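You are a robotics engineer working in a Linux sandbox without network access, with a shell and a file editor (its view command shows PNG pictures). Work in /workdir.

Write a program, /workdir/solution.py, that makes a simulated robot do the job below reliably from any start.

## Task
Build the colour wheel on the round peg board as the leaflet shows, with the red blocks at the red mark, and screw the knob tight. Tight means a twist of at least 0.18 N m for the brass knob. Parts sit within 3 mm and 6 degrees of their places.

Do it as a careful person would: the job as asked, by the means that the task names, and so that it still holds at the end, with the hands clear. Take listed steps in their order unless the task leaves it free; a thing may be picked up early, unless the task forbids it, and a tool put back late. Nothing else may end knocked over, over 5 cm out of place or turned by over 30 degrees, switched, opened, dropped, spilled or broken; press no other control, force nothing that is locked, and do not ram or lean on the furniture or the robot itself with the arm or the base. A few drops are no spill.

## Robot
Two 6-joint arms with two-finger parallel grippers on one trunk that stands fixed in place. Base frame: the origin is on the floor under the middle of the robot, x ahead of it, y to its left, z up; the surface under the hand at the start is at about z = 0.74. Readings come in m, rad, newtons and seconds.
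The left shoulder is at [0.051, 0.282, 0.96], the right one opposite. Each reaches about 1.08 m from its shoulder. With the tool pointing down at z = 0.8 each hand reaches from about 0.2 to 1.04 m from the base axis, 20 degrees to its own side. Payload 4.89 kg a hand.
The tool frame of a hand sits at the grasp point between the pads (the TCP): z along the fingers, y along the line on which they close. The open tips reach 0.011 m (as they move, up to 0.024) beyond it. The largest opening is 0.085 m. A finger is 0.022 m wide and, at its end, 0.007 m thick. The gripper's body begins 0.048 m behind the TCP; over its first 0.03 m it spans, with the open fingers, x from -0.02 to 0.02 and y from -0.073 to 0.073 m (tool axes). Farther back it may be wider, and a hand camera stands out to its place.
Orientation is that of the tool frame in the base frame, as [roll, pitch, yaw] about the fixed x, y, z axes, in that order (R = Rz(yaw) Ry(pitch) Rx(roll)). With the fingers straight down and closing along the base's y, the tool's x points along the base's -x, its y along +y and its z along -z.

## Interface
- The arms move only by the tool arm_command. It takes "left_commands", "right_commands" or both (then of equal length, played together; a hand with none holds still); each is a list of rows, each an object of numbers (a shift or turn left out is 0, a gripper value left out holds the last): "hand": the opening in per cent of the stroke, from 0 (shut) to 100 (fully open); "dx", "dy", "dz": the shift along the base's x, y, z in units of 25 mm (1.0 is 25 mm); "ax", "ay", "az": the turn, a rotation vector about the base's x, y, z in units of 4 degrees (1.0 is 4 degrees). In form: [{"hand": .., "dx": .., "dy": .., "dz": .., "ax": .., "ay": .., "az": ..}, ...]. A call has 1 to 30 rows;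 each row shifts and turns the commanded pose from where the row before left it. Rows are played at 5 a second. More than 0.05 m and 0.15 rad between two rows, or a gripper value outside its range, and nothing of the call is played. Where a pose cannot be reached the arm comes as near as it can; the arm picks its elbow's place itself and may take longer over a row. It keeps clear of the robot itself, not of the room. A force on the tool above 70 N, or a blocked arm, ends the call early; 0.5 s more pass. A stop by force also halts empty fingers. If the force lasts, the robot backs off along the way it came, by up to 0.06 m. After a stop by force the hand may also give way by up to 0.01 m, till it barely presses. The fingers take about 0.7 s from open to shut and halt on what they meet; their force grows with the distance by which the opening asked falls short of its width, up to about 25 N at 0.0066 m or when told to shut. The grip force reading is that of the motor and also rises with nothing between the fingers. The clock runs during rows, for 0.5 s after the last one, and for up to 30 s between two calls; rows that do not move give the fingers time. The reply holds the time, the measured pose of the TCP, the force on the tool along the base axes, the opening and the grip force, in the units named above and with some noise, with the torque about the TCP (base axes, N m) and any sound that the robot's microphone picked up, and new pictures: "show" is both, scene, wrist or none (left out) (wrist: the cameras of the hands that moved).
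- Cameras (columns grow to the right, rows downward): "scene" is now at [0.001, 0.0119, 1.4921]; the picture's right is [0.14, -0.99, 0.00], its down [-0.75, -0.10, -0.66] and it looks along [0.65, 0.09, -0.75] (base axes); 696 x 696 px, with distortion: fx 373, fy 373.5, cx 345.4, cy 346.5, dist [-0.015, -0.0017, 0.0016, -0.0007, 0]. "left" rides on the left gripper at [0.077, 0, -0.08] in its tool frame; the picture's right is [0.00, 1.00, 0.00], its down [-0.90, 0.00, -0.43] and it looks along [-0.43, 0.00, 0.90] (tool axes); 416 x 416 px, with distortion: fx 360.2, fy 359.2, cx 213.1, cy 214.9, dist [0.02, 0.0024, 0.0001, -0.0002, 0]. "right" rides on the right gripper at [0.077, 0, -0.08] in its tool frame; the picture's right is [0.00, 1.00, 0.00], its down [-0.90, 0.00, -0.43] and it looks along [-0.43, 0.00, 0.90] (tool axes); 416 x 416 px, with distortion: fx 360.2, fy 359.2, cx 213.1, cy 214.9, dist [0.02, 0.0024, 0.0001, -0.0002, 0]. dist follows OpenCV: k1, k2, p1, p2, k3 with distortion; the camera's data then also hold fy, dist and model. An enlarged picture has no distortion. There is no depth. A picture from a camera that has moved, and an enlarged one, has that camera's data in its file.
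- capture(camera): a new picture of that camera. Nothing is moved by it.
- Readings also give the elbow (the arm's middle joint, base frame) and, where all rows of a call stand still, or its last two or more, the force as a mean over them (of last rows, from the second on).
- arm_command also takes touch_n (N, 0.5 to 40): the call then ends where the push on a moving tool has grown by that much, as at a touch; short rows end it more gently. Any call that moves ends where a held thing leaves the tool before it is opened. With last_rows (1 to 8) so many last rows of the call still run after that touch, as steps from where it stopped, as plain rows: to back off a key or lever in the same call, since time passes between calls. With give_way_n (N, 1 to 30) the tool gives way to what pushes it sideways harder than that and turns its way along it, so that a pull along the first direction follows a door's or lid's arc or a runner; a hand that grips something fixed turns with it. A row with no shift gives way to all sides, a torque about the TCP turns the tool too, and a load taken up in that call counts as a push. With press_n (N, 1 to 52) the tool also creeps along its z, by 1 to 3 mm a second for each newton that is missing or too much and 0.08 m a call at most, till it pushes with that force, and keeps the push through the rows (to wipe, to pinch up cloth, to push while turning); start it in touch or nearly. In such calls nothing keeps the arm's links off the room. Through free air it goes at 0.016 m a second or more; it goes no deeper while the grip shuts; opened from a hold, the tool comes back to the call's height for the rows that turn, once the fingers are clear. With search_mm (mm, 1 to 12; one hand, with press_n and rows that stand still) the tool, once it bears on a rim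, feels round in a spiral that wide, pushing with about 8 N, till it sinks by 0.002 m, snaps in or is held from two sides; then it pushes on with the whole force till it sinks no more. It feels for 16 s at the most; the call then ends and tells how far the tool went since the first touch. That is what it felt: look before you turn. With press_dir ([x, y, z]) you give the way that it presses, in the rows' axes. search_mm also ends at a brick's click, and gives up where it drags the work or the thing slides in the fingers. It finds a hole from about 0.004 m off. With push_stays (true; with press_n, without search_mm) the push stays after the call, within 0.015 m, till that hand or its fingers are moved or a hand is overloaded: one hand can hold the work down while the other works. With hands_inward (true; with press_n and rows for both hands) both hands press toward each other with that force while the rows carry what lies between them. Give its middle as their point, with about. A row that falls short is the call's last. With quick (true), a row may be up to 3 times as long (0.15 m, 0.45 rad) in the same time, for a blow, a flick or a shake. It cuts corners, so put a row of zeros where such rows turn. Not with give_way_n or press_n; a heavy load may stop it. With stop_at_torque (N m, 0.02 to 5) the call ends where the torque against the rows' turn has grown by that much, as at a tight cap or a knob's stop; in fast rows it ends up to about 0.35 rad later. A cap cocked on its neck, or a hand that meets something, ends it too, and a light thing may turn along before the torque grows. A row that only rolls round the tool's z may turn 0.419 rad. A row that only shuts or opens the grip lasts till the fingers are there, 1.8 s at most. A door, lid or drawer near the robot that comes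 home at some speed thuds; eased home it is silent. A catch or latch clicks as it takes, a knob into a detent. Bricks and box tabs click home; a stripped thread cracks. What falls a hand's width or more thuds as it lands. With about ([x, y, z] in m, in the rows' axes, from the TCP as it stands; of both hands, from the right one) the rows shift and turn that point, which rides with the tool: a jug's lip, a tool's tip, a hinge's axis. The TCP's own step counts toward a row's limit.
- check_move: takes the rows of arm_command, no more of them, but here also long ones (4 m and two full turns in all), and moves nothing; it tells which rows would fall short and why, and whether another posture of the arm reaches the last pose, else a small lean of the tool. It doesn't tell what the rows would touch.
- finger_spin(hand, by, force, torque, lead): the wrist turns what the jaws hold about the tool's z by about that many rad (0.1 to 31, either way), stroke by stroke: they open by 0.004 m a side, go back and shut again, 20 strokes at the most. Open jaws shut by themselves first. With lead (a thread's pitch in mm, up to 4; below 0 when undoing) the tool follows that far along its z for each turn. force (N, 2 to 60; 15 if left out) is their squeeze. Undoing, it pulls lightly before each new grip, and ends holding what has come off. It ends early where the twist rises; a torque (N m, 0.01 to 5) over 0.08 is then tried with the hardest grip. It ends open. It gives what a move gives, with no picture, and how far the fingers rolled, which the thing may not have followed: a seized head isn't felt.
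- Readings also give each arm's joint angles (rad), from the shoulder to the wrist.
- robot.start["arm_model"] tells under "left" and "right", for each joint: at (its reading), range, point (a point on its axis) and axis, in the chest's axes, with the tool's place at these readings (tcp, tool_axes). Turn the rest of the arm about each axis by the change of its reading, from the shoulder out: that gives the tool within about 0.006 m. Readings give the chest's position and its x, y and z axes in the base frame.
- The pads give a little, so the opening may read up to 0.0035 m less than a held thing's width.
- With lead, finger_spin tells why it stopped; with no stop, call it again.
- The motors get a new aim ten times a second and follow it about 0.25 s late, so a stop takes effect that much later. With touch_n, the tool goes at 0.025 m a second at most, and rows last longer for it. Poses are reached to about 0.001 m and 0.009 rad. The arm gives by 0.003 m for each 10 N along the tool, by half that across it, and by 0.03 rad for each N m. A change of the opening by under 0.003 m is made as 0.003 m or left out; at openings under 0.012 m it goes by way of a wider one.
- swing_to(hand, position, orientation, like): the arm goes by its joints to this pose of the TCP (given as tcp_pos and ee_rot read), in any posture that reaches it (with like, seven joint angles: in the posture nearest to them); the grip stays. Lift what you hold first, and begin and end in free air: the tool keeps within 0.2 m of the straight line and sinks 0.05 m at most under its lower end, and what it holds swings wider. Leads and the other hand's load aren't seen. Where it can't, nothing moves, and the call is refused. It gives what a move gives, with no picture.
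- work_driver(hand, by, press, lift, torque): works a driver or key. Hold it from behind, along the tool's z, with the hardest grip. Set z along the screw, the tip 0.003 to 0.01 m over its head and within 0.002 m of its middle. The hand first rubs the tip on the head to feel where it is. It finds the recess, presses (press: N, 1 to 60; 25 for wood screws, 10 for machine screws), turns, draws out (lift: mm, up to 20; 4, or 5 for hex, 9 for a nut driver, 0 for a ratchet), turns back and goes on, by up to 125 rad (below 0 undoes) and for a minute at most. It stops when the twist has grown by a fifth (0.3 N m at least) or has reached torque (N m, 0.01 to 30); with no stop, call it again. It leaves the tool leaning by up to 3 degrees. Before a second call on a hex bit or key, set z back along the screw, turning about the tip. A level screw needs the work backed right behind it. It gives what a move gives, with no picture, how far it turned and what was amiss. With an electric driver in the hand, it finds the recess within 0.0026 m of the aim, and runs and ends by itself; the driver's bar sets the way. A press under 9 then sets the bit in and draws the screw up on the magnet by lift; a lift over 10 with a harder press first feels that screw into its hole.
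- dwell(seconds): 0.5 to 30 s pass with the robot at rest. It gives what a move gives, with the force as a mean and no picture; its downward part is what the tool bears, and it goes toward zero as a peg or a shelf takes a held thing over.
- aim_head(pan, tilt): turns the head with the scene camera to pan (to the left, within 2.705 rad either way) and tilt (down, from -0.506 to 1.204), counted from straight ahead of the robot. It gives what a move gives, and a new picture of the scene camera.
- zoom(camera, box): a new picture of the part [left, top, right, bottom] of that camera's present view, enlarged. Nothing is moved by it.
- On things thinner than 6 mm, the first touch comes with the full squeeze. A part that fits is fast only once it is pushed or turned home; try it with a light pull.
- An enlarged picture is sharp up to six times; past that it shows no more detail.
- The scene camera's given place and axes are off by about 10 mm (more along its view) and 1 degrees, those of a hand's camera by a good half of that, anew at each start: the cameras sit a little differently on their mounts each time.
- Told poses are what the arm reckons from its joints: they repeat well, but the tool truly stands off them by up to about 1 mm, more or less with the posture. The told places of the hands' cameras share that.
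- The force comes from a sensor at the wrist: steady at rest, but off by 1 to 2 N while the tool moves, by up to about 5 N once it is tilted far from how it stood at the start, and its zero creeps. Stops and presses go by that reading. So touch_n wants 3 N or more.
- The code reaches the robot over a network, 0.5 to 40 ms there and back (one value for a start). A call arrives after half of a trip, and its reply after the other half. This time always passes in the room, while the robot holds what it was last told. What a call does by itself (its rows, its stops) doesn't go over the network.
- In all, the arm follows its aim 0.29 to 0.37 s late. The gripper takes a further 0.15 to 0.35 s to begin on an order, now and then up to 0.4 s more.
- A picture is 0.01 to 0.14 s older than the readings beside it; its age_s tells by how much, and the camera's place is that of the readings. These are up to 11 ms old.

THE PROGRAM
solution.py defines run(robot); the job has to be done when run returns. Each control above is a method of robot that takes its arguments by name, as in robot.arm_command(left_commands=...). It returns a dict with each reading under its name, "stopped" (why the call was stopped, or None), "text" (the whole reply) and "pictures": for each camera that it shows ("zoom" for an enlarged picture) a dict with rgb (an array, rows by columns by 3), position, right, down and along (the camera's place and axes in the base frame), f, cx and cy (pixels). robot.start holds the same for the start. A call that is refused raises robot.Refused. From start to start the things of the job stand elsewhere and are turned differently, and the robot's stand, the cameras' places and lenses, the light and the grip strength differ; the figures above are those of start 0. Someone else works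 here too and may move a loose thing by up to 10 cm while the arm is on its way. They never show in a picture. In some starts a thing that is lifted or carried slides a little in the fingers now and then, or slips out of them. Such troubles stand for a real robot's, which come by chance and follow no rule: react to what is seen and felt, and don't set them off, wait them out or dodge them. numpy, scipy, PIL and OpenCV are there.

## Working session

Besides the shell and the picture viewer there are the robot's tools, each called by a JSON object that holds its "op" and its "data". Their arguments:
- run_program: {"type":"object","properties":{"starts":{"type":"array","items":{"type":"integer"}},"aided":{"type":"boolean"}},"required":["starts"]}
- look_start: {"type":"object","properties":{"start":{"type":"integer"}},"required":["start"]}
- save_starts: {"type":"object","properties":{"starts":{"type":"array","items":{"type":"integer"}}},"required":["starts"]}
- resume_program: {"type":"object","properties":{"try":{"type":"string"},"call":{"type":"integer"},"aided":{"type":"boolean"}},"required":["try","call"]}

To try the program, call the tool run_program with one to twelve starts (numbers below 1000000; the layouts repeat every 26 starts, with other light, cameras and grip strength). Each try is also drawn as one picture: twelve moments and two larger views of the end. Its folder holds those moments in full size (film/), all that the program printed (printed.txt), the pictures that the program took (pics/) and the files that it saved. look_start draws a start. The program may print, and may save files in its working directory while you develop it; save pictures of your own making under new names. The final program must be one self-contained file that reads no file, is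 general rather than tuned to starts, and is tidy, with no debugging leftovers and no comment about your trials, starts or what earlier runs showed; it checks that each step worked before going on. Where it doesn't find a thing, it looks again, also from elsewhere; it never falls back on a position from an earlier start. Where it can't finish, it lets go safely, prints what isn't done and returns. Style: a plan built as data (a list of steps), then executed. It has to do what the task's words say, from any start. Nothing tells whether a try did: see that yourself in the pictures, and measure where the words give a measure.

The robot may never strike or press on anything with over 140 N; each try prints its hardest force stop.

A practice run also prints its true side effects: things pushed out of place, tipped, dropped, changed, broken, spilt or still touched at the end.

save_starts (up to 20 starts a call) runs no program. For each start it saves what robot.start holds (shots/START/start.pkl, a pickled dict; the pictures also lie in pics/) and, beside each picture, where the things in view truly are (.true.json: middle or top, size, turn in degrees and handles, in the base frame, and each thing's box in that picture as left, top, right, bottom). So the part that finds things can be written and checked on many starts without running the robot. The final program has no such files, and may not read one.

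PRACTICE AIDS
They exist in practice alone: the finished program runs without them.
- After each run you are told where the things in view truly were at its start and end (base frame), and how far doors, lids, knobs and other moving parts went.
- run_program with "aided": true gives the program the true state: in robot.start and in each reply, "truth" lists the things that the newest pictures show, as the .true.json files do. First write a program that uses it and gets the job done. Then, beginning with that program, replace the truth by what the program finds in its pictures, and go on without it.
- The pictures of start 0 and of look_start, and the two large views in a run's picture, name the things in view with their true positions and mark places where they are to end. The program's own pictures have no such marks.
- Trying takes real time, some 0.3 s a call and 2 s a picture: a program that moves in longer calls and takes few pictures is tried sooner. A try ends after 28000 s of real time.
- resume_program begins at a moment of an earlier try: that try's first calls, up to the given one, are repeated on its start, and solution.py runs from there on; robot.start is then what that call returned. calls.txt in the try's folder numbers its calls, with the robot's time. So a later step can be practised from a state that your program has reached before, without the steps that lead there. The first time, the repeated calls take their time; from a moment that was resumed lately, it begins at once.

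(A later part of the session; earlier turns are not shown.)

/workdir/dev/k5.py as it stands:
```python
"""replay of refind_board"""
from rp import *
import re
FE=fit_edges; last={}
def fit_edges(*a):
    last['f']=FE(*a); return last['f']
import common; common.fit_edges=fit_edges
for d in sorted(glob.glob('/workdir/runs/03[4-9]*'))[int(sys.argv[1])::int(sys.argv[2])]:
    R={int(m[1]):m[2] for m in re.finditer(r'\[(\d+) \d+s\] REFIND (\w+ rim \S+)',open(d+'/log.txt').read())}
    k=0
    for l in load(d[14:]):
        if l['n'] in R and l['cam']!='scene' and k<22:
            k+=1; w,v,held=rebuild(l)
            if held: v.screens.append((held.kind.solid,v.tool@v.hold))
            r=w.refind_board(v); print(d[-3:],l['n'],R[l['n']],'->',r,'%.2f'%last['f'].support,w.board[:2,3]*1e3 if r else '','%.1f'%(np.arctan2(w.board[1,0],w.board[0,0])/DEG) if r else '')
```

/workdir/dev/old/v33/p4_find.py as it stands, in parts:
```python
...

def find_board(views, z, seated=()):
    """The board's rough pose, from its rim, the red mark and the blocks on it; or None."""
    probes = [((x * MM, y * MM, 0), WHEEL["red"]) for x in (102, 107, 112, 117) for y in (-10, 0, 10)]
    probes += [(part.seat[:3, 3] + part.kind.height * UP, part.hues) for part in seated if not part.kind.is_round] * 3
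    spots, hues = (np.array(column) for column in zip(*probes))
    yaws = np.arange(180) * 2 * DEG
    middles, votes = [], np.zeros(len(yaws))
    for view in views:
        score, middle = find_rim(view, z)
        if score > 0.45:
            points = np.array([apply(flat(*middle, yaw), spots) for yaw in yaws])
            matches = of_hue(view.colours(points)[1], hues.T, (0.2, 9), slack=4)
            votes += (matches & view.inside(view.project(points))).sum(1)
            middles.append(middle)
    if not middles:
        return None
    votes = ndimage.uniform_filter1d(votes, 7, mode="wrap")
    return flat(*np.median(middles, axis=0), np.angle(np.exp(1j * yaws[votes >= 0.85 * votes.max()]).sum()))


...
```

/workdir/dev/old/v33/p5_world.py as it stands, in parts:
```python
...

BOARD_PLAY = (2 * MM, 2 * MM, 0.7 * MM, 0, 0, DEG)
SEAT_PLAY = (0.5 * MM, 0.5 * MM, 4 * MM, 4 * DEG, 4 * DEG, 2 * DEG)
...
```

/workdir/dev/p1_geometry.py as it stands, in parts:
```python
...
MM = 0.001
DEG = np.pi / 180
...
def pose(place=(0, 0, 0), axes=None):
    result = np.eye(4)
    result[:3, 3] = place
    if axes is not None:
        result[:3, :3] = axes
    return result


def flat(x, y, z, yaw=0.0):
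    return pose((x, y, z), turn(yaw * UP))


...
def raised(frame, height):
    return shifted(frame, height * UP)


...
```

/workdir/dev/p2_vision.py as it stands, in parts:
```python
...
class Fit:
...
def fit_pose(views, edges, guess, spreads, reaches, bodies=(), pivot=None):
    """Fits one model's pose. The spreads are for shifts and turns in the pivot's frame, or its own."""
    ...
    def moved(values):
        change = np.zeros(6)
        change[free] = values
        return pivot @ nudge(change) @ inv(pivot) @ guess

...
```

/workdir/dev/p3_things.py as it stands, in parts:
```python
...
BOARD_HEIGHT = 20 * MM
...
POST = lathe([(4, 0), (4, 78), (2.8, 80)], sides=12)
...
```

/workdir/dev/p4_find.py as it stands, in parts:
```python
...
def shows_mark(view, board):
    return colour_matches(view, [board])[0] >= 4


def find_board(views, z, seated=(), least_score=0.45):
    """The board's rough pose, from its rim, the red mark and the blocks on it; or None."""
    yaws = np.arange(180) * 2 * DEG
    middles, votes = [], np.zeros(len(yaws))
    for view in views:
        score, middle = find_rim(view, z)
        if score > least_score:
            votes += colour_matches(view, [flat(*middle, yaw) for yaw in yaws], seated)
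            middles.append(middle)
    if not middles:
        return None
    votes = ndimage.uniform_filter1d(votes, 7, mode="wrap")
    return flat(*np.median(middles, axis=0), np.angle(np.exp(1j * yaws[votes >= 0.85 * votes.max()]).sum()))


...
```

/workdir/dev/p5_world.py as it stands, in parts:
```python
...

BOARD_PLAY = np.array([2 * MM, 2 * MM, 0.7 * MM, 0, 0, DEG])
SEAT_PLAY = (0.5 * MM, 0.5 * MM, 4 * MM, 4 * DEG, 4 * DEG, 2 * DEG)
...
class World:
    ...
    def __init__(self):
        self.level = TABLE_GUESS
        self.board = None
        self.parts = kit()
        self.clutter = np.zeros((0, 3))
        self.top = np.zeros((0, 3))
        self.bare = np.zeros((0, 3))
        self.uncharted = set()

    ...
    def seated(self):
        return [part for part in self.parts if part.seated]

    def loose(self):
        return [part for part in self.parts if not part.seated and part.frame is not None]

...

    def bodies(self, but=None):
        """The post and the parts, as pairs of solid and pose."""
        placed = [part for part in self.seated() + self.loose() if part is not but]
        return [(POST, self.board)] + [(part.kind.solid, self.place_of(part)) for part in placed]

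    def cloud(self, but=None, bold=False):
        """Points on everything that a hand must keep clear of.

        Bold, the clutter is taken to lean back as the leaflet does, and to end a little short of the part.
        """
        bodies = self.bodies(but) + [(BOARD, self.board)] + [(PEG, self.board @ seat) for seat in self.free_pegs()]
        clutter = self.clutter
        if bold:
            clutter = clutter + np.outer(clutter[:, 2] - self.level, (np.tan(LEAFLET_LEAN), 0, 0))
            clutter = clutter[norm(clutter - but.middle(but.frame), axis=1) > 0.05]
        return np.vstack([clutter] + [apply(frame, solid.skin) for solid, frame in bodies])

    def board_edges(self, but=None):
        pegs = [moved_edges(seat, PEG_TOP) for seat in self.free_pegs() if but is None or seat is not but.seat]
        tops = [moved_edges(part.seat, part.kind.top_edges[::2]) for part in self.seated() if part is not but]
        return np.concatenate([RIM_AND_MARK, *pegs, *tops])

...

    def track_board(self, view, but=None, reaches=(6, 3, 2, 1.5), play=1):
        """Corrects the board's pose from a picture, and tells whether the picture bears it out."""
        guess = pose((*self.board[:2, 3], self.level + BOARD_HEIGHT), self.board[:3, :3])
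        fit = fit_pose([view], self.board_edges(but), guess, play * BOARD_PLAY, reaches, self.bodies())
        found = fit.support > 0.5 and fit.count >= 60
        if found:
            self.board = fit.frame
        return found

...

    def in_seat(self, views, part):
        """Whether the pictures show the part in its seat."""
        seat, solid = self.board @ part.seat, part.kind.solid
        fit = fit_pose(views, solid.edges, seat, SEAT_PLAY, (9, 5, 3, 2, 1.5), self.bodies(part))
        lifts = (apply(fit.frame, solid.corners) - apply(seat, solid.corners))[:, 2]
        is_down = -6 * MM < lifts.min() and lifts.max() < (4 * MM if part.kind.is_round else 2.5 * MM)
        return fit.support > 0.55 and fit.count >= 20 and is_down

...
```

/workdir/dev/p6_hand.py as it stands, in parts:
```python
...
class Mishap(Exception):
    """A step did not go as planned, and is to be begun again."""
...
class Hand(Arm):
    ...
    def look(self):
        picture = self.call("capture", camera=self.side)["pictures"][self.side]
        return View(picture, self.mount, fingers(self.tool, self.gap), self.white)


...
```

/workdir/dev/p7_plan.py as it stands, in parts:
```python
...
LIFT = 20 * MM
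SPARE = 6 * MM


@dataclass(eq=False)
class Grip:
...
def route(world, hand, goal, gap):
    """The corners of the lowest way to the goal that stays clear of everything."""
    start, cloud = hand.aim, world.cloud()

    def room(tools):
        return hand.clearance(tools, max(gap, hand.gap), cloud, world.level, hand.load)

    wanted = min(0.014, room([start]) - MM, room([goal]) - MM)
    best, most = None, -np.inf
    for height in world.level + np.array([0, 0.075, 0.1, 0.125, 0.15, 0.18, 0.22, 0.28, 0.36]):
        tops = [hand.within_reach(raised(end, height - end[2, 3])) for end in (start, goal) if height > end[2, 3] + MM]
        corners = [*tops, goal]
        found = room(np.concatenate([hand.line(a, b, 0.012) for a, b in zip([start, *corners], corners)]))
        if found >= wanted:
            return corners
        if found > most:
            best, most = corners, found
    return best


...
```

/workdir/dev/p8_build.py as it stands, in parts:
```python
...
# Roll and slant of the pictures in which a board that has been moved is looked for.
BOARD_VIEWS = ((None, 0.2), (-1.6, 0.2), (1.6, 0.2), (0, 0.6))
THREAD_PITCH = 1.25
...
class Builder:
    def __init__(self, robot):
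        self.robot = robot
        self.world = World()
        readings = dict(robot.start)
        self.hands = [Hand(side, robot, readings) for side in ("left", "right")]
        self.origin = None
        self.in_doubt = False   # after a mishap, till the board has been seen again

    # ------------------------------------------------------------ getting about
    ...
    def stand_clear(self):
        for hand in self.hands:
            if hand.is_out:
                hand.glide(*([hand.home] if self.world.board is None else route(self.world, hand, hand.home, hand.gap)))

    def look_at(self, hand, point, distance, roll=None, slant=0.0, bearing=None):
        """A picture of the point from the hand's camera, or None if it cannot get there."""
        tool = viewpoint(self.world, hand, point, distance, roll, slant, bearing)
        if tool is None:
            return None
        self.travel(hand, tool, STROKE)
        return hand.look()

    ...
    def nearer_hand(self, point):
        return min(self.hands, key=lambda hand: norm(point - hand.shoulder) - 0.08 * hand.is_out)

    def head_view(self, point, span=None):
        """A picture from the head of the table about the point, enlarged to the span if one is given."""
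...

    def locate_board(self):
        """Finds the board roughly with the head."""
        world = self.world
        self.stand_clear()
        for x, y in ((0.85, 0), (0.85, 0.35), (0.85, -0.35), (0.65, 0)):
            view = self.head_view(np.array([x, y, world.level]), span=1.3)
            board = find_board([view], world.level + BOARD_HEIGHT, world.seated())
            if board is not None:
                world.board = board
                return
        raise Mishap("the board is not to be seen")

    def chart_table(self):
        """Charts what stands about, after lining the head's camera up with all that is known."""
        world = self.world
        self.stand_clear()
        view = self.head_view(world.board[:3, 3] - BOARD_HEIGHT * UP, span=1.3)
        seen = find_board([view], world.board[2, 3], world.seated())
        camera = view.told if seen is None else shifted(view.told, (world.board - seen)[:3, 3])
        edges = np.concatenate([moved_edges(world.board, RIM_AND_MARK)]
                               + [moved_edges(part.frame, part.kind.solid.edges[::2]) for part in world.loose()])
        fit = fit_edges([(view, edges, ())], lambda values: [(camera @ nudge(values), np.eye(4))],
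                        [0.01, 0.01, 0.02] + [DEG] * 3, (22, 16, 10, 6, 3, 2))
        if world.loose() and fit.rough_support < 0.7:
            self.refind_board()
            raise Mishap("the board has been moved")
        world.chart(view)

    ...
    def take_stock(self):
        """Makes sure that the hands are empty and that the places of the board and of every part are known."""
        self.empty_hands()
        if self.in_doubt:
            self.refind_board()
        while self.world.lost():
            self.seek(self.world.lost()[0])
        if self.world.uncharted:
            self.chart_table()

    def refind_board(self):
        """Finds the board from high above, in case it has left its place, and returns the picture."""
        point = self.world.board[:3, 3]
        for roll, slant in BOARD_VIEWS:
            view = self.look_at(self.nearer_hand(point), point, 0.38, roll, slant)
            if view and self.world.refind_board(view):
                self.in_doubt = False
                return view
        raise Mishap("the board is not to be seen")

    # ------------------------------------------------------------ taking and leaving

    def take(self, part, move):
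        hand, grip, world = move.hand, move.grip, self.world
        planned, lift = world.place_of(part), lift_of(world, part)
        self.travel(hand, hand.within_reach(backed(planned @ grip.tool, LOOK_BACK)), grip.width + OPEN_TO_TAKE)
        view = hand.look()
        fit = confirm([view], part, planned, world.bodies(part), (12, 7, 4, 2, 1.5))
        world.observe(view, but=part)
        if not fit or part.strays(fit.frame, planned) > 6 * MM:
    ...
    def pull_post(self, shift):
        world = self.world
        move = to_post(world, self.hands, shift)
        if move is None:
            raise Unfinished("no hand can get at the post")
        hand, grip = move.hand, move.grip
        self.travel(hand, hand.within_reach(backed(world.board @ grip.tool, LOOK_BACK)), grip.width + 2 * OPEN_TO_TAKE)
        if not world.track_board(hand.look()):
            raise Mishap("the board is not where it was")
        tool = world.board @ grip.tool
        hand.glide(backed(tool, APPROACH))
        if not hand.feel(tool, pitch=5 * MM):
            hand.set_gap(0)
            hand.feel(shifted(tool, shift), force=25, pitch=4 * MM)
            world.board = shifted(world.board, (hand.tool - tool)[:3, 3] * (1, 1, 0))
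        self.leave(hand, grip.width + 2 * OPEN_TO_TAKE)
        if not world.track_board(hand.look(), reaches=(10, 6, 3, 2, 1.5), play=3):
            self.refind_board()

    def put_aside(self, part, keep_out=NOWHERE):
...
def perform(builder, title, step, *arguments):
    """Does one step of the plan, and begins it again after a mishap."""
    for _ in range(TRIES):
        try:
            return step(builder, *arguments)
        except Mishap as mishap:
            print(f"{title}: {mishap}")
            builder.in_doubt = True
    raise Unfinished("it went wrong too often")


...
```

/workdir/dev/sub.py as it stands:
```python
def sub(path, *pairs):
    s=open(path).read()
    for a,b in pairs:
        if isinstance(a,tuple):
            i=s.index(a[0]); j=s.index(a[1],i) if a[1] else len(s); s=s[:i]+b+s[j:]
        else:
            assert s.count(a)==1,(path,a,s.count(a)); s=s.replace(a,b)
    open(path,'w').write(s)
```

```bash
cd /workdir/dev; python3 - <<'E'
from sub import sub
sub('p4_find.py',("def find_board(views, z, seated=(), least_score=0.45):","def find_board(views, z, seated=()):"),("        if score > least_score:\n","        if score > (0.2 if seated else 0.45):\n"))
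sub('p5_world.py',(("    def track_board(self","    def in_seat("),'''    def fit_board(self, view, guess, but=None):
        guess = pose((*guess[:2, 3], self.level + BOARD_HEIGHT), guess[:3, :3])
        return fit_pose([view], self.board_edges(but), guess, BOARD_PLAY, (6, 3, 2, 1.5), self.bodies(board=guess))

    def track_board(self, view, but=None):
        """Corrects the board's pose from a picture, and tells whether the picture bears it out."""
        fit = self.fit_board(view, self.board, but)
        found = fit.support > 0.5 and fit.count >= 60
        if found:
            self.board = fit.frame
        return found

    def refind_board(self, view):
        """Finds the board in a picture from high above, in its old place or a new one; tells whether it did."""
        rough = find_board([view], self.board[2, 3], self.seated())
        guesses = [] if rough is None else [rough @ flat(0, 0, 0, yaw * DEG) for yaw in range(-15, 16, 3)]
        fits = [self.fit_board(view, guess) for guess in guesses]
        fit = max([self.fit_board(view, self.board)] + [fit for fit in fits if shows_mark(view, fit.frame)],
                  key=lambda fit: fit.support)
        self.in_doubt = fit.support < 0.58 or fit.count < 200
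        if not self.in_doubt:
            self.board = raised(fit.frame, self.board[2, 3] - fit.frame[2, 3])
        return not self.in_doubt

'''),
("BOARD_PLAY = np.array([2 * MM, 2 * MM, 0.7 * MM, 0, 0, DEG])","BOARD_PLAY = (2 * MM, 2 * MM, 0.7 * MM, 0, 0, DEG)"),
("        self.board = None\n","        self.board = None\n        self.in_doubt = False   # after a mishap, till the board has been seen again\n"),
(("    def bodies(self, but=None):","    def cloud("),'''    def bodies(self, but=None, board=None):
        """The post and the parts, as pairs of solid and pose."""
        board = self.board if board is None else board
        placed = [(part, board @ part.seat) for part in self.seated()] + [(part, part.frame) for part in self.loose()]
        return [(POST, board)] + [(part.kind.solid, frame) for part, frame in placed if part is not but]

'''))
sub('p7_plan.py',
('''stays clear of everything."""
    start, cloud = hand.aim, world.cloud()
''','''stays clear of everything, and above a post that may have moved."""
    start, cloud = hand.aim, world.cloud()
'''),
("    for height in world.level + np.array([0, 0.075, 0.1, 0.125, 0.15, 0.18, 0.22, 0.28, 0.36]):","    for height in world.level + np.array(HIGH_WAYS if world.in_doubt else LOW_WAYS + HIGH_WAYS):"),
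("SPARE = 6 * MM\n","SPARE = 6 * MM\nLOW_WAYS = (0, 0.075, 0.1, 0.125)\nHIGH_WAYS = (0.15, 0.18, 0.22, 0.28, 0.36)\n"))
sub('p8_build.py',
("        self.in_doubt = False   # after a mishap, till the board has been seen again\n",""),
("        if self.in_doubt:","        if self.world.in_doubt:"),
("builder.in_doubt = True","builder.world.in_doubt = True"),
(("    def locate_board(self):","    def chart_table"),'''    def spot_board(self):
        """The board's rough pose, as the head sees it."""
        world = self.world
        self.stand_clear()
        for x, y in ((0.85, 0), (0.85, 0.35), (0.85, -0.35), (0.65, 0)):
            view = self.head_view(np.array([x, y, world.level]), span=1.3)
            board = find_board([view], world.level + BOARD_HEIGHT, world.seated())
            if board is not None:
                return board
        raise Mishap("the board is not to be seen")

    def locate_board(self):
        self.world.board = self.spot_board()

'''),
(("        point = self.world.board[:3, 3]\n        for roll, slant in BOARD_VIEWS:",'\n    # ------------------------------------------------------------ taking'),'''        for index, (roll, slant) in enumerate(BOARD_VIEWS):
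            point = (self.world.board if index < 2 else self.spot_board())[:3, 3]
            view = self.look_at(self.nearer_hand(point), point, 0.36, roll, slant)
            if view and self.world.refind_board(view):
                return view
        raise Mishap("the board cannot be made out")
'''),
("((None, 0.2), (-1.6, 0.2), (1.6, 0.2), (0, 0.6))","((None, 0.2), (-1.6, 0.2), (1.6, 0.2), (0, 0.2), (-0.8, 0.6))"),
("""        if not world.track_board(hand.look(), reaches=(10, 6, 3, 2, 1.5), play=3):
            self.refind_board()
""","""        self.refind_board()
"""))
E
grep -n "reaches=\|play=" p*.py; awk 'length>120' p*.py; sed -i "s/k<22/k<40/; s/            if held: v.screens.*/            if held: continue/; s/    last\['f'\]=FE(\*a); return last\['f'\]/    f=FE(*a); last.setdefault('l',[]).append(f.support); return f/; s/'%.2f'%last\['f'\].support/(np.array(last.pop('l'))*100).astype(int)/" k5.py; time ./par.sh k5.py
```

```text
p4_find.py:99:def confirm(views, part, guess, bodies=(), reaches=(7, 4, 2, 1.5)):
    """The corners of the lowest way to the goal that stays clear of everything, and above a post that may have moved."""
156 72 True rim 0.88 -> True [46 48 53 86 86 86 54 50 46 38 32 16] [918.46 175.88] 169.5
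156 197 True rim 0.56 -> True [43 46 48 54 81 81 80 50 51 46 45 24] [848.36 176.74] 170.6
156 493 True rim 0.53 -> True [44 45 44 56 90 89 89 52 45 47 46 17] [848.78 176.82] 170.6
156 550 True rim 0.63 -> True [50 52 52 55 91 91 89 84 53 53 53 14] [848.45 176.05] 170.8
156 572 True rim 0.58 -> True [50 52 50 51 94 95 95 85 54 52 52 95] [848.07 176.72] 170.7
161 80 False rim 0.84 -> False [49 55 78 79 80 52 45 39 29 28 26 15]  
161 82 True rim 0.88 -> True [29 37 44 54 56 83 83 82 53 51 43 16] [860.83  46.37] 0.6
161 80 True rim 0.79 -> True [41 44 52 82 82 83 50 48 43 32 27 17] [861.04  46.98] 0.7
161 99 True rim 0.75 -> True [32 36 45 48 53 78 77 76 55 49 44 77] [861.24  46.7 ] 0.3
161 115 True rim 0.85 -> True [31 37 43 50 67 74 75 71 47 43 40 15] [861.32  47.16] 0.7
161 171 True rim 0.66 -> False [80 81 81 50 47 43 39 36 32 34 35 17]  
161 187 True rim 0.66 -> True [43 48 53 57 79 79 78 55 51 47 40 55] [861.18  46.29] 0.4
161 203 True rim 0.66 -> True [41 49 54 58 80 80 79 56 48 46 41 55] [861.13  46.61] 0.4
161 219 True rim 0.66 -> True [42 50 52 57 78 79 78 55 49 46 38 55] [861.23  46.54] 0.5
161 228 True rim 0.66 -> True [41 50 49 55 78 79 78 55 49 46 39 54] [861.18  46.51] 0.5
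161 254 True rim 0.66 -> True [42 48 54 57 79 80 80 57 53 50 43 56] [861.12  46.33] 0.6
161 278 True rim 0.66 -> True [42 48 53 56 78 79 78 56 52 50 41 58] [861.16  46.41] 0.6
161 302 True rim 0.66 -> True [47 51 54 65 79 80 66 56 50 45 36 57] [861.35  46.44] 0.7
161 326 True rim 0.66 -> True [46 49 54 70 79 80 67 54 49 45 38 79] [861.41  46.3 ] 0.7
161 395 True rim 0.67 -> True [42 44 47 52 83 84 85 83 50 47 41 18] [860.99  46.45] 0.7
161 436 True rim 0.67 -> True [47 49 49 82 85 85 85 52 50 50 46 85] [861.67  46.04] 0.2
161 489 True rim 0.57 -> True [43 47 48 51 82 83 83 54 49 48 43 21] [857.91  50.86] 0.4
161 566 True rim 0.55 -> True [46 48 50 48 84 84 85 81 53 49 43 21] [857.9   50.32] 0.2
161 614 True rim 0.63 -> True [49 53 52 76 88 87 87 57 54 54 52 15] [857.98  53.91] -0.9
161 690 True rim 0.62 -> True [48 51 51 68 90 90 88 53 51 49 49 15] [857.36  53.38] -0.8
161 719 True rim 0.56 -> True [43 43 46 76 80 79 78 48 47 44 43 15] [857.46  52.94] -1.2
161 727 True rim 0.56 -> True [51 52 51 59 91 90 88 54 51 52 53 90] [857.62  52.77] -1.1
161 778 True rim 0.51 -> True [48 48 51 51 86 91 91 86 53 50 50 17] [857.38  53.65] -0.8
161 798 True rim 0.51 -> True [49 49 51 72 84 84 85 53 51 51 49 85] [856.91  53.43] -0.9
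164 80 True rim 0.81 -> True [36 39 49 50 81 80 79 51 42 35 28 11] [830.93 176.35] -179.6
164 133 True rim 0.84 -> True [38 45 50 54 79 79 78 51 48 41 32 79] [831.02 176.37] -179.7
164 149 True rim 0.91 -> True [38 45 50 53 76 76 75 51 45 42 34 11] [830.82 176.25] -179.6
164 157 True rim 0.91 -> True [37 43 45 50 76 76 76 48 42 40 33 76] [831.13 176.36] -179.6
164 222 True rim 0.64 -> True [40 41 46 49 80 79 75 47 42 40 33 16] [801.5  124.47] 176.6
164 282 True rim 0.54 -> True [38 41 42 46 79 78 78 47 45 42 37 16] [801.87 125.19] 176.7
164 290 True rim 0.54 -> True [41 48 47 51 82 81 80 50 46 45 40 82] [801.99 124.85] 176.8
164 372 True rim 0.64 -> True [41 48 50 54 82 82 83 52 50 48 44 12] [802.02 124.57] 176.9
164 429 True rim 0.54 -> True [42 43 43 51 85 84 83 49 43 41 42 15] [801.86 125.3 ] 176.7
164 469 True rim 0.54 -> True [45 47 48 50 88 89 88 48 49 47 43 88] [802.17 124.83] 176.8
164 493 True rim 0.63 -> True [48 48 50 54 89 90 90 82 50 49 47 17] [802.04 125.05] 176.8
164 570 True rim 0.56 -> True [47 46 50 50 89 89 89 79 50 48 46 14] [802.17 124.69] 176.8
164 600 True rim 0.54 -> True [47 47 45 56 87 88 85 55 48 41 44 14] [801.69 125.11] 176.8
164 608 True rim 0.54 -> True [48 47 46 62 87 88 88 53 51 50 47 91] [801.95 124.96] 176.8
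164 646 True rim 0.54 -> True [47 48 48 83 91 90 82 49 48 48 46 17] [801.62 125.3 ] 176.8
164 665 True rim 0.54 -> True [49 51 51 64 91 91 91 55 53 50 47 92] [801.71 125.07] 176.8
159 66 True rim 0.80 -> True [26 33 36 41 67 66 66 41 35 32 26 10] [906.21 130.39] 179.4
159 238 True rim 0.52 -> True [37 41 40 45 69 70 67 42 39 39 35 16] [864.7  151.08] 175.2
159 574 True rim 0.57 -> True [46 47 48 59 81 82 82 52 48 44 44 12] [865.24 150.89] 175.4
159 618 True rim 0.60 -> True [46 47 48 51 82 84 81 55 50 48 45 10] [865.3  150.67] 175.3
159 646 True rim 0.59 -> True [47 48 47 55 83 84 83 53 49 46 47 85] [864.71 151.15] 175.1
163 74 True rim 0.79 -> True [32 39 44 51 80 81 79 50 43 39 28 13] [849.39 115.24] 89.5
163 206 True rim 0.65 -> True [44 46 46 51 72 77 77 51 48 47 43 20] [849.65 114.18] 89.8
163 74 True rim 0.82 -> True [33 38 42 50 80 80 77 51 46 44 34 13] [849.94 114.6 ] 89.2
163 81 True rim 0.81 -> True [34 45 45 51 76 78 76 52 45 46 38 78] [849.55 114.27] 89.5
163 97 True rim 0.89 -> True [36 43 48 42 79 79 50 41 41 44 25 19] [849.61 115.08] 89.2
163 165 True rim 0.79 -> True [39 44 50 56 75 76 73 53 46 45 39 12] [849.21 114.88] 89.6
163 232 False rim 0.28 -> False [37 35 32 40 36 47 51 53 48 49 45  0]  
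163 234 False rim 0.29 -> False [43 42 45 42 37 45 45 47 51 43 43  0]  
163 236 False rim 0.31 -> False [43 46 44 42 46 45 62 48 47 47 37  1]  
163 238 False rim 0.29 -> False [47 46 46 46 47 38 40 44 44 44 43  1]  
163 240 False rim 0.32 -> False [36 40 39 38 41 46 47 42 43 41 39  0]  
163 242 False rim 0.29 -> False [38 45 45 41 44 44 46 49 47 43 43  0]  
163 244 False rim 0.32 -> False [46 42 42 43 50 55 62 49 51 48 43  1]  
163 246 False rim 0.29 -> False [49 46 50 47 50 42 42 43 47 43 37  1]  
163 248 False rim 0.32 -> False [43 44 39 42 40 46 50 44 44 43 42  1]  
163 250 False rim 0.29 -> False [41 46 43 42 40 44 41 45 42 46 43  1]  
163 252 False rim 0.31 -> False [40 41 46 44 47 42 57 47 46 48 46  1]  
163 254 False rim 0.29 -> False [44 46 45 44 45 41 42 46 43 42 41  1]  
163 256 False rim 0.32 -> False [43 39 38 40 41 45 49 41 43 44 43  0]  
163 258 False rim 0.29 -> False [39 40 42 42 42 46 42 44 44 39 41  0]  
163 260 False rim 0.31 -> False [38 42 42 43 46 48 62 69 45 50 50  1]  
163 262 False rim 0.29 -> False [48 47 46 48 46 41 44 49 47 40 43  1]  
163 264 False rim 0.32 -> False [41 40 41 39 38 45 50 45 43 40 44  0]  
163 266 False rim 0.29 -> False [42 47 47 40 41 48 42 42 44 42 46  0]  
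163 268 False rim 0.32 -> False [42 45 48 48 50 45 64 63 48 49 50  1]  
163 270 False rim 0.29 -> False [45 47 46 47 46 41 40 44 42 44 41  1]  
163 272 False rim 0.32 -> False [42 43 38 41 37 45 52 38 46 40 41  0]  
163 274 False rim 0.29 -> False [42 42 45 46 42 43 45 42 45 45 38  0]  
163 276 False rim 0.32 -> False [43 45 43 39 45 47 59 52 48 51 44  1]  
163 278 False rim 0.29 -> False [47 48 47 47 47 42 39 43 43 45 42  0]  
163 280 False rim 0.32 -> False [41 37 40 42 39 46 46 35 45 40 41  1]  
163 282 False rim 0.29 -> False [42 38 42 45 42 46 48 45 47 42 41  0]  
163 284 False rim 0.31 -> False [40 46 45 42 46 47 72 44 48 52 37  1]  
163 286 False rim 0.29 -> False [47 47 43 46 46 40 43 40 47 43 39  0]  
163 288 False rim 0.32 -> False [43 38 36 40 40 48 52 43 45 42 44  0]  
163 290 False rim 0.29 -> False [35 42 38 41 38 45 41 40 41 37 38  0]  
163 292 False rim 0.32 -> False [39 43 44 44 46 47 61 47 43 48 34  1]  
163 294 False rim 0.29 -> False [48 48 49 48 46 39 39 44 46 45 43  1]  
168 72 True rim 0.89 -> True [39 42 51 54 81 81 82 51 46 43 33 15] [888.41 182.93] -172.8
168 79 True rim 0.90 -> True [41 49 53 54 79 79 78 54 51 46 34 79] [888.79 182.96] -173.0
168 95 True rim 0.90 -> True [42 49 56 56 83 83 80 55 50 45 37 11] [889.04 182.87] -172.9
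168 162 True rim 0.66 -> True [42 43 48 78 78 76 53 50 46 39 35  9] [898.9 156.4] -175.3
168 228 True rim 0.45 -> True [39 46 46 78 79 77 77 49 48 42 39 20] [898.83 156.05] -175.2
168 236 True rim 0.45 -> True [41 45 45 48 76 76 77 46 45 40 38 77] [899.84 156.66] -174.8
168 314 True rim 0.56 -> True [46 48 47 52 83 84 84 51 51 47 45 13] [899.58 156.18] -175.3
168 350 True rim 0.56 -> True [42 47 47 51 86 86 85 49 51 49 43 86] [899.62 156.85] -175.3
168 415 True rim 0.61 -> True [43 47 49 51 84 84 82 50 49 48 43 21] [856.88 204.84] -169.0
168 459 True rim 0.58 -> True [45 46 48 50 87 86 85 59 48 47 45 15] [856.09 204.99] -169.0
168 548 True rim 0.61 -> True [44 48 49 49 77 88 88 86 51 48 48 18] [856.95 205.57] -169.0
168 578 True rim 0.47 -> True [44 44 41 49 82 81 80 51 46 42 43 13] [855.74 205.52] -169.0
168 586 True rim 0.47 -> True [50 51 50 56 91 91 88 61 51 51 49 92] [856.65 205.37] -168.9
168 638 True rim 0.62 -> True [50 50 50 57 94 94 93 57 52 51 51 15] [856.36 205.52] -169.0
168 658 True rim 0.62 -> True [46 49 50 53 85 86 83 56 51 50 49 87] [856.37 205.52] -168.9
real	0m29.767s
user	0m56.094s
sys	0m0.751s
```

```bash
cd /workdir/dev && ls && cat mk.sh && wc -l p*.py && awk 'length>120 {print FILENAME": "FNR}' p[0-9]_*.py
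```

```text
a1.py
a2.py
a3.py
a4.py
a5.py
a6.py
b1.py
b10.py
b11.py
b12.py
b13.py
b14.py
b2.py
b3.py
b4.py
b5.py
b6.py
b7.py
b8.py
b9.py
c1.py
c2.py
c3.py
c4.py
c5.py
c6.py
c7.py
cal0cal.pkl
cal0calz.pkl
cal2cal.pkl
cal2calz.pkl
cal5cal.pkl
cal5calz.pkl
cal8cal.pkl
cal8calz.pkl
calr0.pkl
common.py
d1.py
d10.py
d11.py
d2.py
d3.py
d4.py
d5.py
d6.py
d7.py
d8.py
d9.py
devlog.py
e1.py
e2.py
e3.py
e4.py
ends.py
f0.py
f1.py
f2.py
g1.py
g2.py
g3.py
h1.py
h2.py
h3.py
h4.py
h5.py
h6.py
h7.py
h8.py
k1.py
k2.py
k3.py
k4.py
k5.py
lib0.py
mk.sh
mkres.py
mont.py
n1.py
old
p1_geometry.py
p2_vision.py
p3_things.py
p4_find.py
p5_world.py
p6_hand.py
p7_plan.py
p8_build.py
par.sh
rp.py
sm.py
sub.py
v0.py
x0.pkl
x_board.py
x_drop.py
x_res.py
x_setup.py
x_side.py
x_slip.py
x_well.py
#!/bin/sh
cd /workdir/dev
if [ "$1" = final ]; then cat p[0-9]_*.py > ../solution.py; else cat p[0-9]_*.py devlog.py $1 > ../solution.py; fi
python3 -m py_compile ../solution.py && wc -l ../solution.py; rm -rf ../__pycache__
  189 p1_geometry.py
  179 p2_vision.py
   86 p3_things.py
  225 p4_find.py
  238 p5_world.py
  229 p6_hand.py
  350 p7_plan.py
  496 p8_build.py
 1992 total
p7_plan.py: 277
```

```bash
cd /workdir/dev && cat p7_plan.py
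```

```text
# ---------------------------------------------------------------- choosing grips and ways

LEANS = np.array([0, 15, -15, 25, -25, 35, -35, 45, -45]) * DEG
OPEN_TO_TAKE = 11 * MM
OPEN_TO_LEAVE = 6 * MM
APPROACH = 30 * MM
LOOK_BACK = 85 * MM
LIFT = 20 * MM
SPARE = 6 * MM
LOW_WAYS = (0, 0.075, 0.1, 0.125)
HIGH_WAYS = (0.15, 0.18, 0.22, 0.28, 0.36)


@dataclass(eq=False)
class Grip:
    tool: np.ndarray    # in the part's frame
    width: float
    cost: float = 0.0


@dataclass
class Move:
    hand: Hand
    grip: Grip
    target: np.ndarray
    cost: float


def pinch(middle, yaw, lean, gap, floor, top):
    """The tool pose whose pads bear about the middle, between the heights floor and top."""
    axes = pointing_down(yaw, lean)
    pad = (np.mgrid[-11:12, 0:1, -36:1].reshape(3, -1).T * MM + fingertip(gap) * UP) @ axes.T
    lift = floor - pad[:, 2].min()
    bearing = pad[pad[:, 2] + lift < top]
    return pose((*(middle - (bearing.min(0) + bearing.max(0)) / 2)[:2], lift), axes)


def grips_of(kind, leans=LEANS, askew=False):
    """Grips on two opposite faces; askew adds those on a block's end and the corner across from it."""
    if kind.is_round:
        yaws = np.arange(0, 360, 15)
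    else:
        yaws = np.array([0, 180, 67.5, 247.5, 112.5, 292.5][:6 if askew else 2])
    grips = []
    for yaw in yaws * DEG:
        axis, corners = heading(yaw), kind.solid.corners
        spans = corners @ axis
        middle = (spans.min() + spans.max()) / 2 * axis
        on_corner = not kind.is_round and abs(axis[1]) > 0.1
        if on_corner:
            corner = corners[np.argmax(spans * np.sign(axis[0]) + 0.01 * corners[:, 0])]
            middle += corner - (corner @ axis) * axis
        for lean in leans:
            tool = pinch(middle, yaw, lean, np.ptp(spans), kind.floor, kind.height)
            grips.append(Grip(tool, np.ptp(spans), (lean / 0.5) ** 2 - min(lean, 0) + 3 * on_corner))
    return grips


@cache
def grips_all_round(kind):
    """Grips from every side, for a part that lies anyhow; those that bear on an edge cost more."""
    solid, upright = kind.solid, grips_of(kind, askew=True)
    grips = upright + [Grip(kind.flip @ grip.tool, grip.width, grip.cost) for grip in upright]
    pads = np.mgrid[-1:2:2, -10:11:2, -33:0:2].reshape(3, -1).T[:, (1, 0, 2)]
    yaws = np.arange(0, 360, 30) if kind.is_round else np.array([0, 67.5, 90, 112.5, 180, 247.5, 270, 292.5])
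    for axis, swing in product((UP, -UP, *heading(yaws * DEG)), np.arange(0, 360, 15) * DEG):
        axes = laid(axis).T @ turn((-np.pi / 2, 0, 0)) @ turn((0, swing, 0))
        spans = (solid.corners - solid.middle) @ axes
        breadth, width, _ = np.ptp(spans, axis=0)
        on_edge = not kind.is_round and abs(axis[1]) > 0.1
        if width > STROKE - OPEN_TO_LEAVE:
            continue
        for aside, depth in product((0, -0.22, 0.22), (-6 * MM, 0, 6 * MM, 12 * MM)):
            tips = pose(solid.middle, axes) @ pose((aside * breadth, spans[:, 1].min() + width / 2, depth))
            bearing = solid.distance(apply(tips, pads * (MM, width / 2, MM))) < (1.2 if on_edge else 0.3) * MM
            count = bearing.reshape(2, -1).all(0).sum()
            if count >= 10:
                cost = 30 / count + 2 * abs(aside) + 6 * on_edge
                grips.append(Grip(backed(tips, fingertip(width)), width, cost))
    return grips


@cache
def releases(kind):
    """The axes with which a part may be let go, and their costs.

    It may be tipped as long as it still falls on the face that is meant; a
    face costs more the more often the part has to be turned again from it.
    """
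    tips = [angle * DEG * heading(way) for angle in (15, 30, 45) for way in np.arange(16) * np.pi / 8]
    found = []
    for face, tip in product(kind.faces[:1] if kind.is_bored else kind.faces, [np.zeros(3), *tips]):
        further = turn(tip + 10 * DEG * unit(tip)) @ laid(face)
        if kind.solid.falls_on(-further[2]) @ face > 0.96:
            regrips = 1 + face[2] + 0.5 * (not kind.is_round and abs(face[0]) > 0.9)
            found.append((turn(tip) @ laid(face), 12 * regrips + 5 * norm(tip)))
    return [np.array(column) for column in zip(*found)]


def lets_go(tools, gap, level):
    """At which poses the hand can open over the table, with neither finger under the part."""
    steep_enough = tools[:, 2, 2] < -np.cos(TILT_LIMIT)
    return steep_enough & (abs(tools[:, 2, 1]) < 0.42) & (lowest(tools, gap) > level + MM)


def spun(frame, kind):
    """The pose; for a round part, all its turns about its axis."""
    return frame @ np.array([flat(0, 0, 0, yaw * DEG) for yaw in range(0, 360, 15 if kind.is_round else 360)])


def rise_of(part):
    """From how high over its seat a part is lowered."""
    return (POST_HEIGHT - part.seat[2, 3] if part.kind.is_round else part.kind.height) + 6 * MM


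def lift_of(world, part):
    """How high a part is first lifted from where it lies."""
    return rise_of(part) if world.on_board(part) else LIFT


def reach_cost(hand, tools, rise):
    """Grows as the arm nears its full stretch or the hand lies flat; infinite where it cannot work at the pose."""
    spare = np.minimum(hand.spare(raised(tools, rise)), hand.spare(backed(tools, APPROACH)))
    steep = 10 * np.maximum(tools[..., 2, 2] + 0.7, 0)
    return np.where(spare > SPARE, np.maximum(1 - spare / 0.04, 0) * 2 + steep, np.inf)


@cache
def seat_grips(kind):
    """Beside the post the hand has to lean, and over the knob it has to stand upright."""
    return grips_of(kind, {PALE: LEANS[5:], KNOB: LEANS[:1]}.get(kind, LEANS))


class Planner:
    """Plans one part's moves while everything else stays where it is."""

    def __init__(self, world, hands, part, bold=False):
        self.world, self.hands, self.part = world, hands, part
        self.start = part and world.place_of(part)
        self.lift = LIFT if self.start is None else lift_of(world, part)
        self.cloud = world.cloud(part, bold)
        self.known = {}

    def crowding(self, hand, tool, gap):
        """Grows as the open hand nears other things on its way in or out; infinite where it would touch."""
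        key = (hand.side, tool.round(4).tobytes(), gap)
            tools = [backed(tool, distance) for distance in (0, 0.01, APPROACH, LOOK_BACK)]
            room = hand.clearance(tools, min(gap, STROKE), self.cloud, self.world.level)
            self.known[key] = np.inf if room < 0.8 * MM else 3 * max(1 - room / (6 * MM), 0) ** 2

    def best(self, start, targets, grips, rise, costs=0.0, hands=None, accept=None):
        """The cheapest move from the start, or from the hand if there is none, to one of the targets."""
        hands = hands or self.hands
        holds = np.array([grip.tool for grip in grips])
        puts = targets[:, None] @ holds
        # After a failure, chance has a say, so that the same grip is not tried again and again.
        failures = self.part.failures if self.part else 0
        whims = np.random.default_rng(failures).uniform(0, failures, len(grips))
        table = []
        for hand in hands:
            picks = hand.tool if start is None else start @ holds
            cost = np.reshape(costs, (-1, 1)) + whims + [grip.cost for grip in grips] + reach_cost(hand, puts, rise)
            cost += 0.3 * abs(hand.roll(puts) - hand.roll(picks)) + 0.1 * abs(hand.roll(picks) - hand.roll(hand.tool))
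            cost += 0 if start is None else reach_cost(hand, picks, self.lift)
            table.append(cost + (hand.side == "right"))
        table = np.array(table)
        choice, least, budget = None, np.inf, len(self.known) + 1500
        for h, t, g in zip(*np.unravel_index(np.argsort(table, axis=None), table.shape)):
            hand, grip, cost = hands[h], grips[g], table[h, t, g]
            if cost >= least or len(self.known) > budget:
                break
            if start is not None:
                cost += self.crowding(hand, start @ grip.tool, grip.width + OPEN_TO_TAKE)
            if cost < least:
                cost += self.crowding(hand, puts[t, g], grip.width + OPEN_TO_LEAVE)
            if cost < least and (accept is None or accept(targets[t])):
                choice, least = Move(hand, grip, targets[t], cost), cost
        return choice

    def to_seat(self, start):
        part = self.part
        return self.best(start, spun(self.world.board @ part.seat, part.kind), seat_grips(part.kind), rise_of(part))

    def spots(self, near, keep_out, elbow_room):
        """Points on the bare table with room for the part, and what it costs to take it there."""
        bare = self.world.bare[::2]
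        room = cKDTree(np.vstack([self.cloud, keep_out])[:, :2]).query(bare[:, :2])[0] - self.part.kind.solid.radius
        inland = cKDTree(self.world.bare).query_ball_point(bare, 0.055, return_length=True) > 38
        stretch = np.min([norm(bare - hand.shoulder, axis=1) for hand in self.hands], 0)
        costs = 5 * norm(bare - near[:3, 3], axis=1) + 40 * np.maximum(elbow_room - room, 0)
        usable = (room > 12 * MM) & inland & (stretch < 0.95)
        return bare[usable], costs[usable], stretch[usable]

    def to_handy_spot(self, keep_out):
        """A move to a spot from which the part can go straight to its seat."""
        part = self.part
        points, costs, _ = self.spots(self.start, keep_out, 0.03)
        yaws = np.arange(0, 360, 360 if part.kind.is_round else 30) * DEG
        spots = np.array([flat(*point, yaw) for point in points for yaw in yaws]).reshape(-1, 4, 4)
        grips = seat_grips(part.kind)
        holds = np.array([grip.tool for grip in grips])
        seats = spun(self.world.board @ part.seat, part.kind)[:, None] @ holds
        costs = np.repeat(costs, len(yaws)) + np.min(
            [reach_cost(hand, spots[:, None] @ holds, LIFT) + [grip.cost for grip in grips]
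             + reach_cost(hand, seats, rise_of(part)).min(0) for hand in self.hands], axis=(0, 2))
        order = np.argsort(costs)[:60 if part.kind.is_round else 900]
        targets, costs = spots[order], costs[order]
        if part.kind.is_round:
            targets = np.reshape([spun(spot, part.kind)[::2] for spot in targets], (-1, 4, 4))
            costs = np.repeat(costs, 12)
        return self.best(self.start, targets, grips_of(part.kind, askew=True), LIFT, costs,
                         accept=cache_by_pose(self.to_seat))

    def to_open_spot(self, keep_out, holder=None):
        """A move to an open spot that leaves the part upright, or as few turns from it as can be."""
        part, level = self.part, self.world.level
        start, hands = (None, [holder]) if holder else (self.start, self.hands)
        grips = [Grip(inv(holder.hold), holder.gap)] if holder else self.open_grips()
        points, costs, stretch = self.spots(holder.tool if holder else start, keep_out, 0.07)
        costs += 15 * np.maximum(stretch - 0.72, 0)
        chosen = scattered(points, costs, 0.05)[:10]
        if not grips or not chosen:
            return None
        axes, prices = releases(part.kind)
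        rests = part.kind.solid.posed(np.zeros(3), axes, level)
        clear = np.array([lets_go(rests @ grip.tool, grip.width + OPEN_TO_LEAVE, level) for grip in grips])
        places = np.array([flat(x, y, 0, yaw) for x, y, _ in points[chosen] for yaw in np.arange(12) * 30 * DEG])
        costs = np.repeat(costs[chosen] - costs.min(), 12)
        moves = []
        for k in np.argsort(prices):
            if any(move.cost < prices[k] + 2 for move in moves):
                break
            if clear[:, k].any():
                usable = [grip for grip, is_clear in zip(grips, clear[:, k]) if is_clear]
                moves += filter(None, [self.best(start, places @ rests[k], usable, LIFT, costs + prices[k], hands)])
        return min(moves, key=lambda move: move.cost, default=None)

    def open_grips(self):
        """The grips with which a hand can get at the part as it lies."""
        grips = grips_all_round(self.part.kind)
        tools = self.start @ np.array([grip.tool for grip in grips])
        reached = np.array([np.isfinite(reach_cost(hand, tools, self.lift)) for hand in self.hands]).T
        return [grip for grip, tool, by in zip(grips, tools, reached)
                if any(can and self.crowding(hand, tool, grip.width + OPEN_TO_TAKE) < np.inf
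                       for hand, can in zip(self.hands, by))]

    def from_hand(self, hand, targets, rise):
        """The best of the targets for the part as the hand now holds it."""
        return self.best(None, targets, [Grip(inv(hand.hold), hand.gap)], rise, hands=[hand])


def scattered(points, costs, distance):
    """The indices of the cheapest points, leaving out those near a cheaper one."""
    chosen = []
    for index in np.argsort(costs):
        if not chosen or norm(points[chosen] - points[index], axis=1).min() > distance:
            chosen.append(index)
    return chosen


def cache_by_pose(function):
    known = {}

    def cached(frame):
        key = frame.tobytes()
        if key not in known:
            known[key] = function(frame)
        return known[key]
    return cached


def route(world, hand, goal, gap):
    """The corners of the lowest way to the goal that stays clear of everything, and above a post that may have moved."""
    start, cloud = hand.aim, world.cloud()

    def room(tools):
        return hand.clearance(tools, max(gap, hand.gap), cloud, world.level, hand.load)

    wanted = min(0.014, room([start]) - MM, room([goal]) - MM)
    best, most = None, -np.inf
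    for height in world.level + np.array(HIGH_WAYS if world.in_doubt else LOW_WAYS + HIGH_WAYS):
        tops = [hand.within_reach(raised(end, height - end[2, 3])) for end in (start, goal) if height > end[2, 3] + MM]
        corners = [*tops, goal]
        found = room(np.concatenate([hand.line(a, b, 0.012) for a, b in zip([start, *corners], corners)]))
        if found >= wanted:
            return corners
        if found > most:
            best, most = corners, found
    return best


def viewpoint(world, hand, point, distance, roll=None, slant=0.0, bearing=None):
    """A free tool pose whose camera looks at the point with about this roll, slant and bearing; or None."""
    roll = hand.roll(hand.tool) if roll is None else roll
    tilts = [angle * heading(way) for angle in (15, 25, 35, 48) for way in np.arange(0, 360, 20) * DEG]
    cameras = np.array([pose(point, turn(tilt * DEG) @ pointing_down(yaw)) @ pose(-distance * UP)
                        for tilt in [np.zeros(3), *tilts] for yaw in np.arange(0, 360, 20) * DEG])
    tools, sights = cameras @ inv(hand.lens), cameras[:, :3, 2]
    if bearing is None:
        costs = 3 * abs(np.arccos(-sights[:, 2].clip(-1, 1)) - slant)
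    else:
        costs = 8 * norm(sights - np.sin(slant) * heading(bearing) + np.cos(slant) * UP, axis=1)
    costs += (abs(hand.roll(tools) - roll) + 2 * np.arccos(-tools[:, 2, 2].clip(-1, 1)) ** 2
              + np.where(hand.spare(tools) > 0.015, 0, np.inf))
    cloud = world.cloud()
    for index in np.argsort(costs)[:min(150, np.isfinite(costs).sum())]:
        if hand.clearance([tools[index]], STROKE, cloud, world.level, hand.load) > 0.02:
            return tools[index]
    return None


def board_shift(world, hands, origin):
    """The cheapest shift of the board that brings all empty seats within reach, and the parts in its way."""
    works = [raised(world.board @ part.seat @ np.array([grip.tool for grip in seat_grips(part.kind)]), rise_of(part))
             for part in world.parts if not part.seated or part.kind is KNOB]

    def spare(shifts):
        moves = np.array([pose(shift) for shift in shifts])[:, None]
        return np.min([np.max([hand.spare(moves @ tools) for hand in hands], axis=(0, 2)) for tools in works], axis=0)

    if spare([np.zeros(3)]) > 1.3 * SPARE:
        return np.zeros(3), []
    shifts = level_grid((-0.14, -0.14), (0.141, 0.141), 0, 0.007).reshape(-1, 3)
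    ends = world.board[:2, 3] + shifts[:, :2]
    costs = norm(shifts, axis=1) + 3 * np.maximum(norm(ends - origin[:2, 3], axis=1) - 0.04, 0)
    costs[spare(shifts) < 3 * SPARE] = np.inf

    def in_the_way(points):
        tree = cKDTree(points[:, :2])
        return np.minimum(tree.query(ends)[0], tree.query((ends + world.board[:2, 3]) / 2)[0]) < BOARD_RADIUS + 6 * MM

    blocked = {part: in_the_way(apply(part.frame, part.kind.solid.skin)) for part in world.loose()}
    costs += 0.03 * sum(blocked.values()) + (in_the_way(world.clutter) if len(world.clutter) else 0)
    best = np.argmin(costs)
    return shifts[best] if costs[best] < 1 else None, [part for part in blocked if blocked[part][best]]


def to_post(world, hands, shift):
    """A move that grips the post, over all that is on it, and shifts the board by it."""
    stack = [part.seat[2, 3] + part.kind.height for part in world.seated()]
    floor = max([45 * MM, *stack]) + 3 * MM
    grips = []
    for yaw, lean in product(np.arange(0, 360, 15) * DEG, LEANS[:5]):
        athwart = abs(np.cross(heading(yaw), unit(shift))[2])
        grips.append(Grip(pinch(np.zeros(3), yaw, lean, 8 * MM, floor, POST_HEIGHT), 8 * MM, abs(lean) + athwart))
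    return Planner(world, hands, None).best(world.board, shifted(world.board, shift)[None], grips, LIFT)
```

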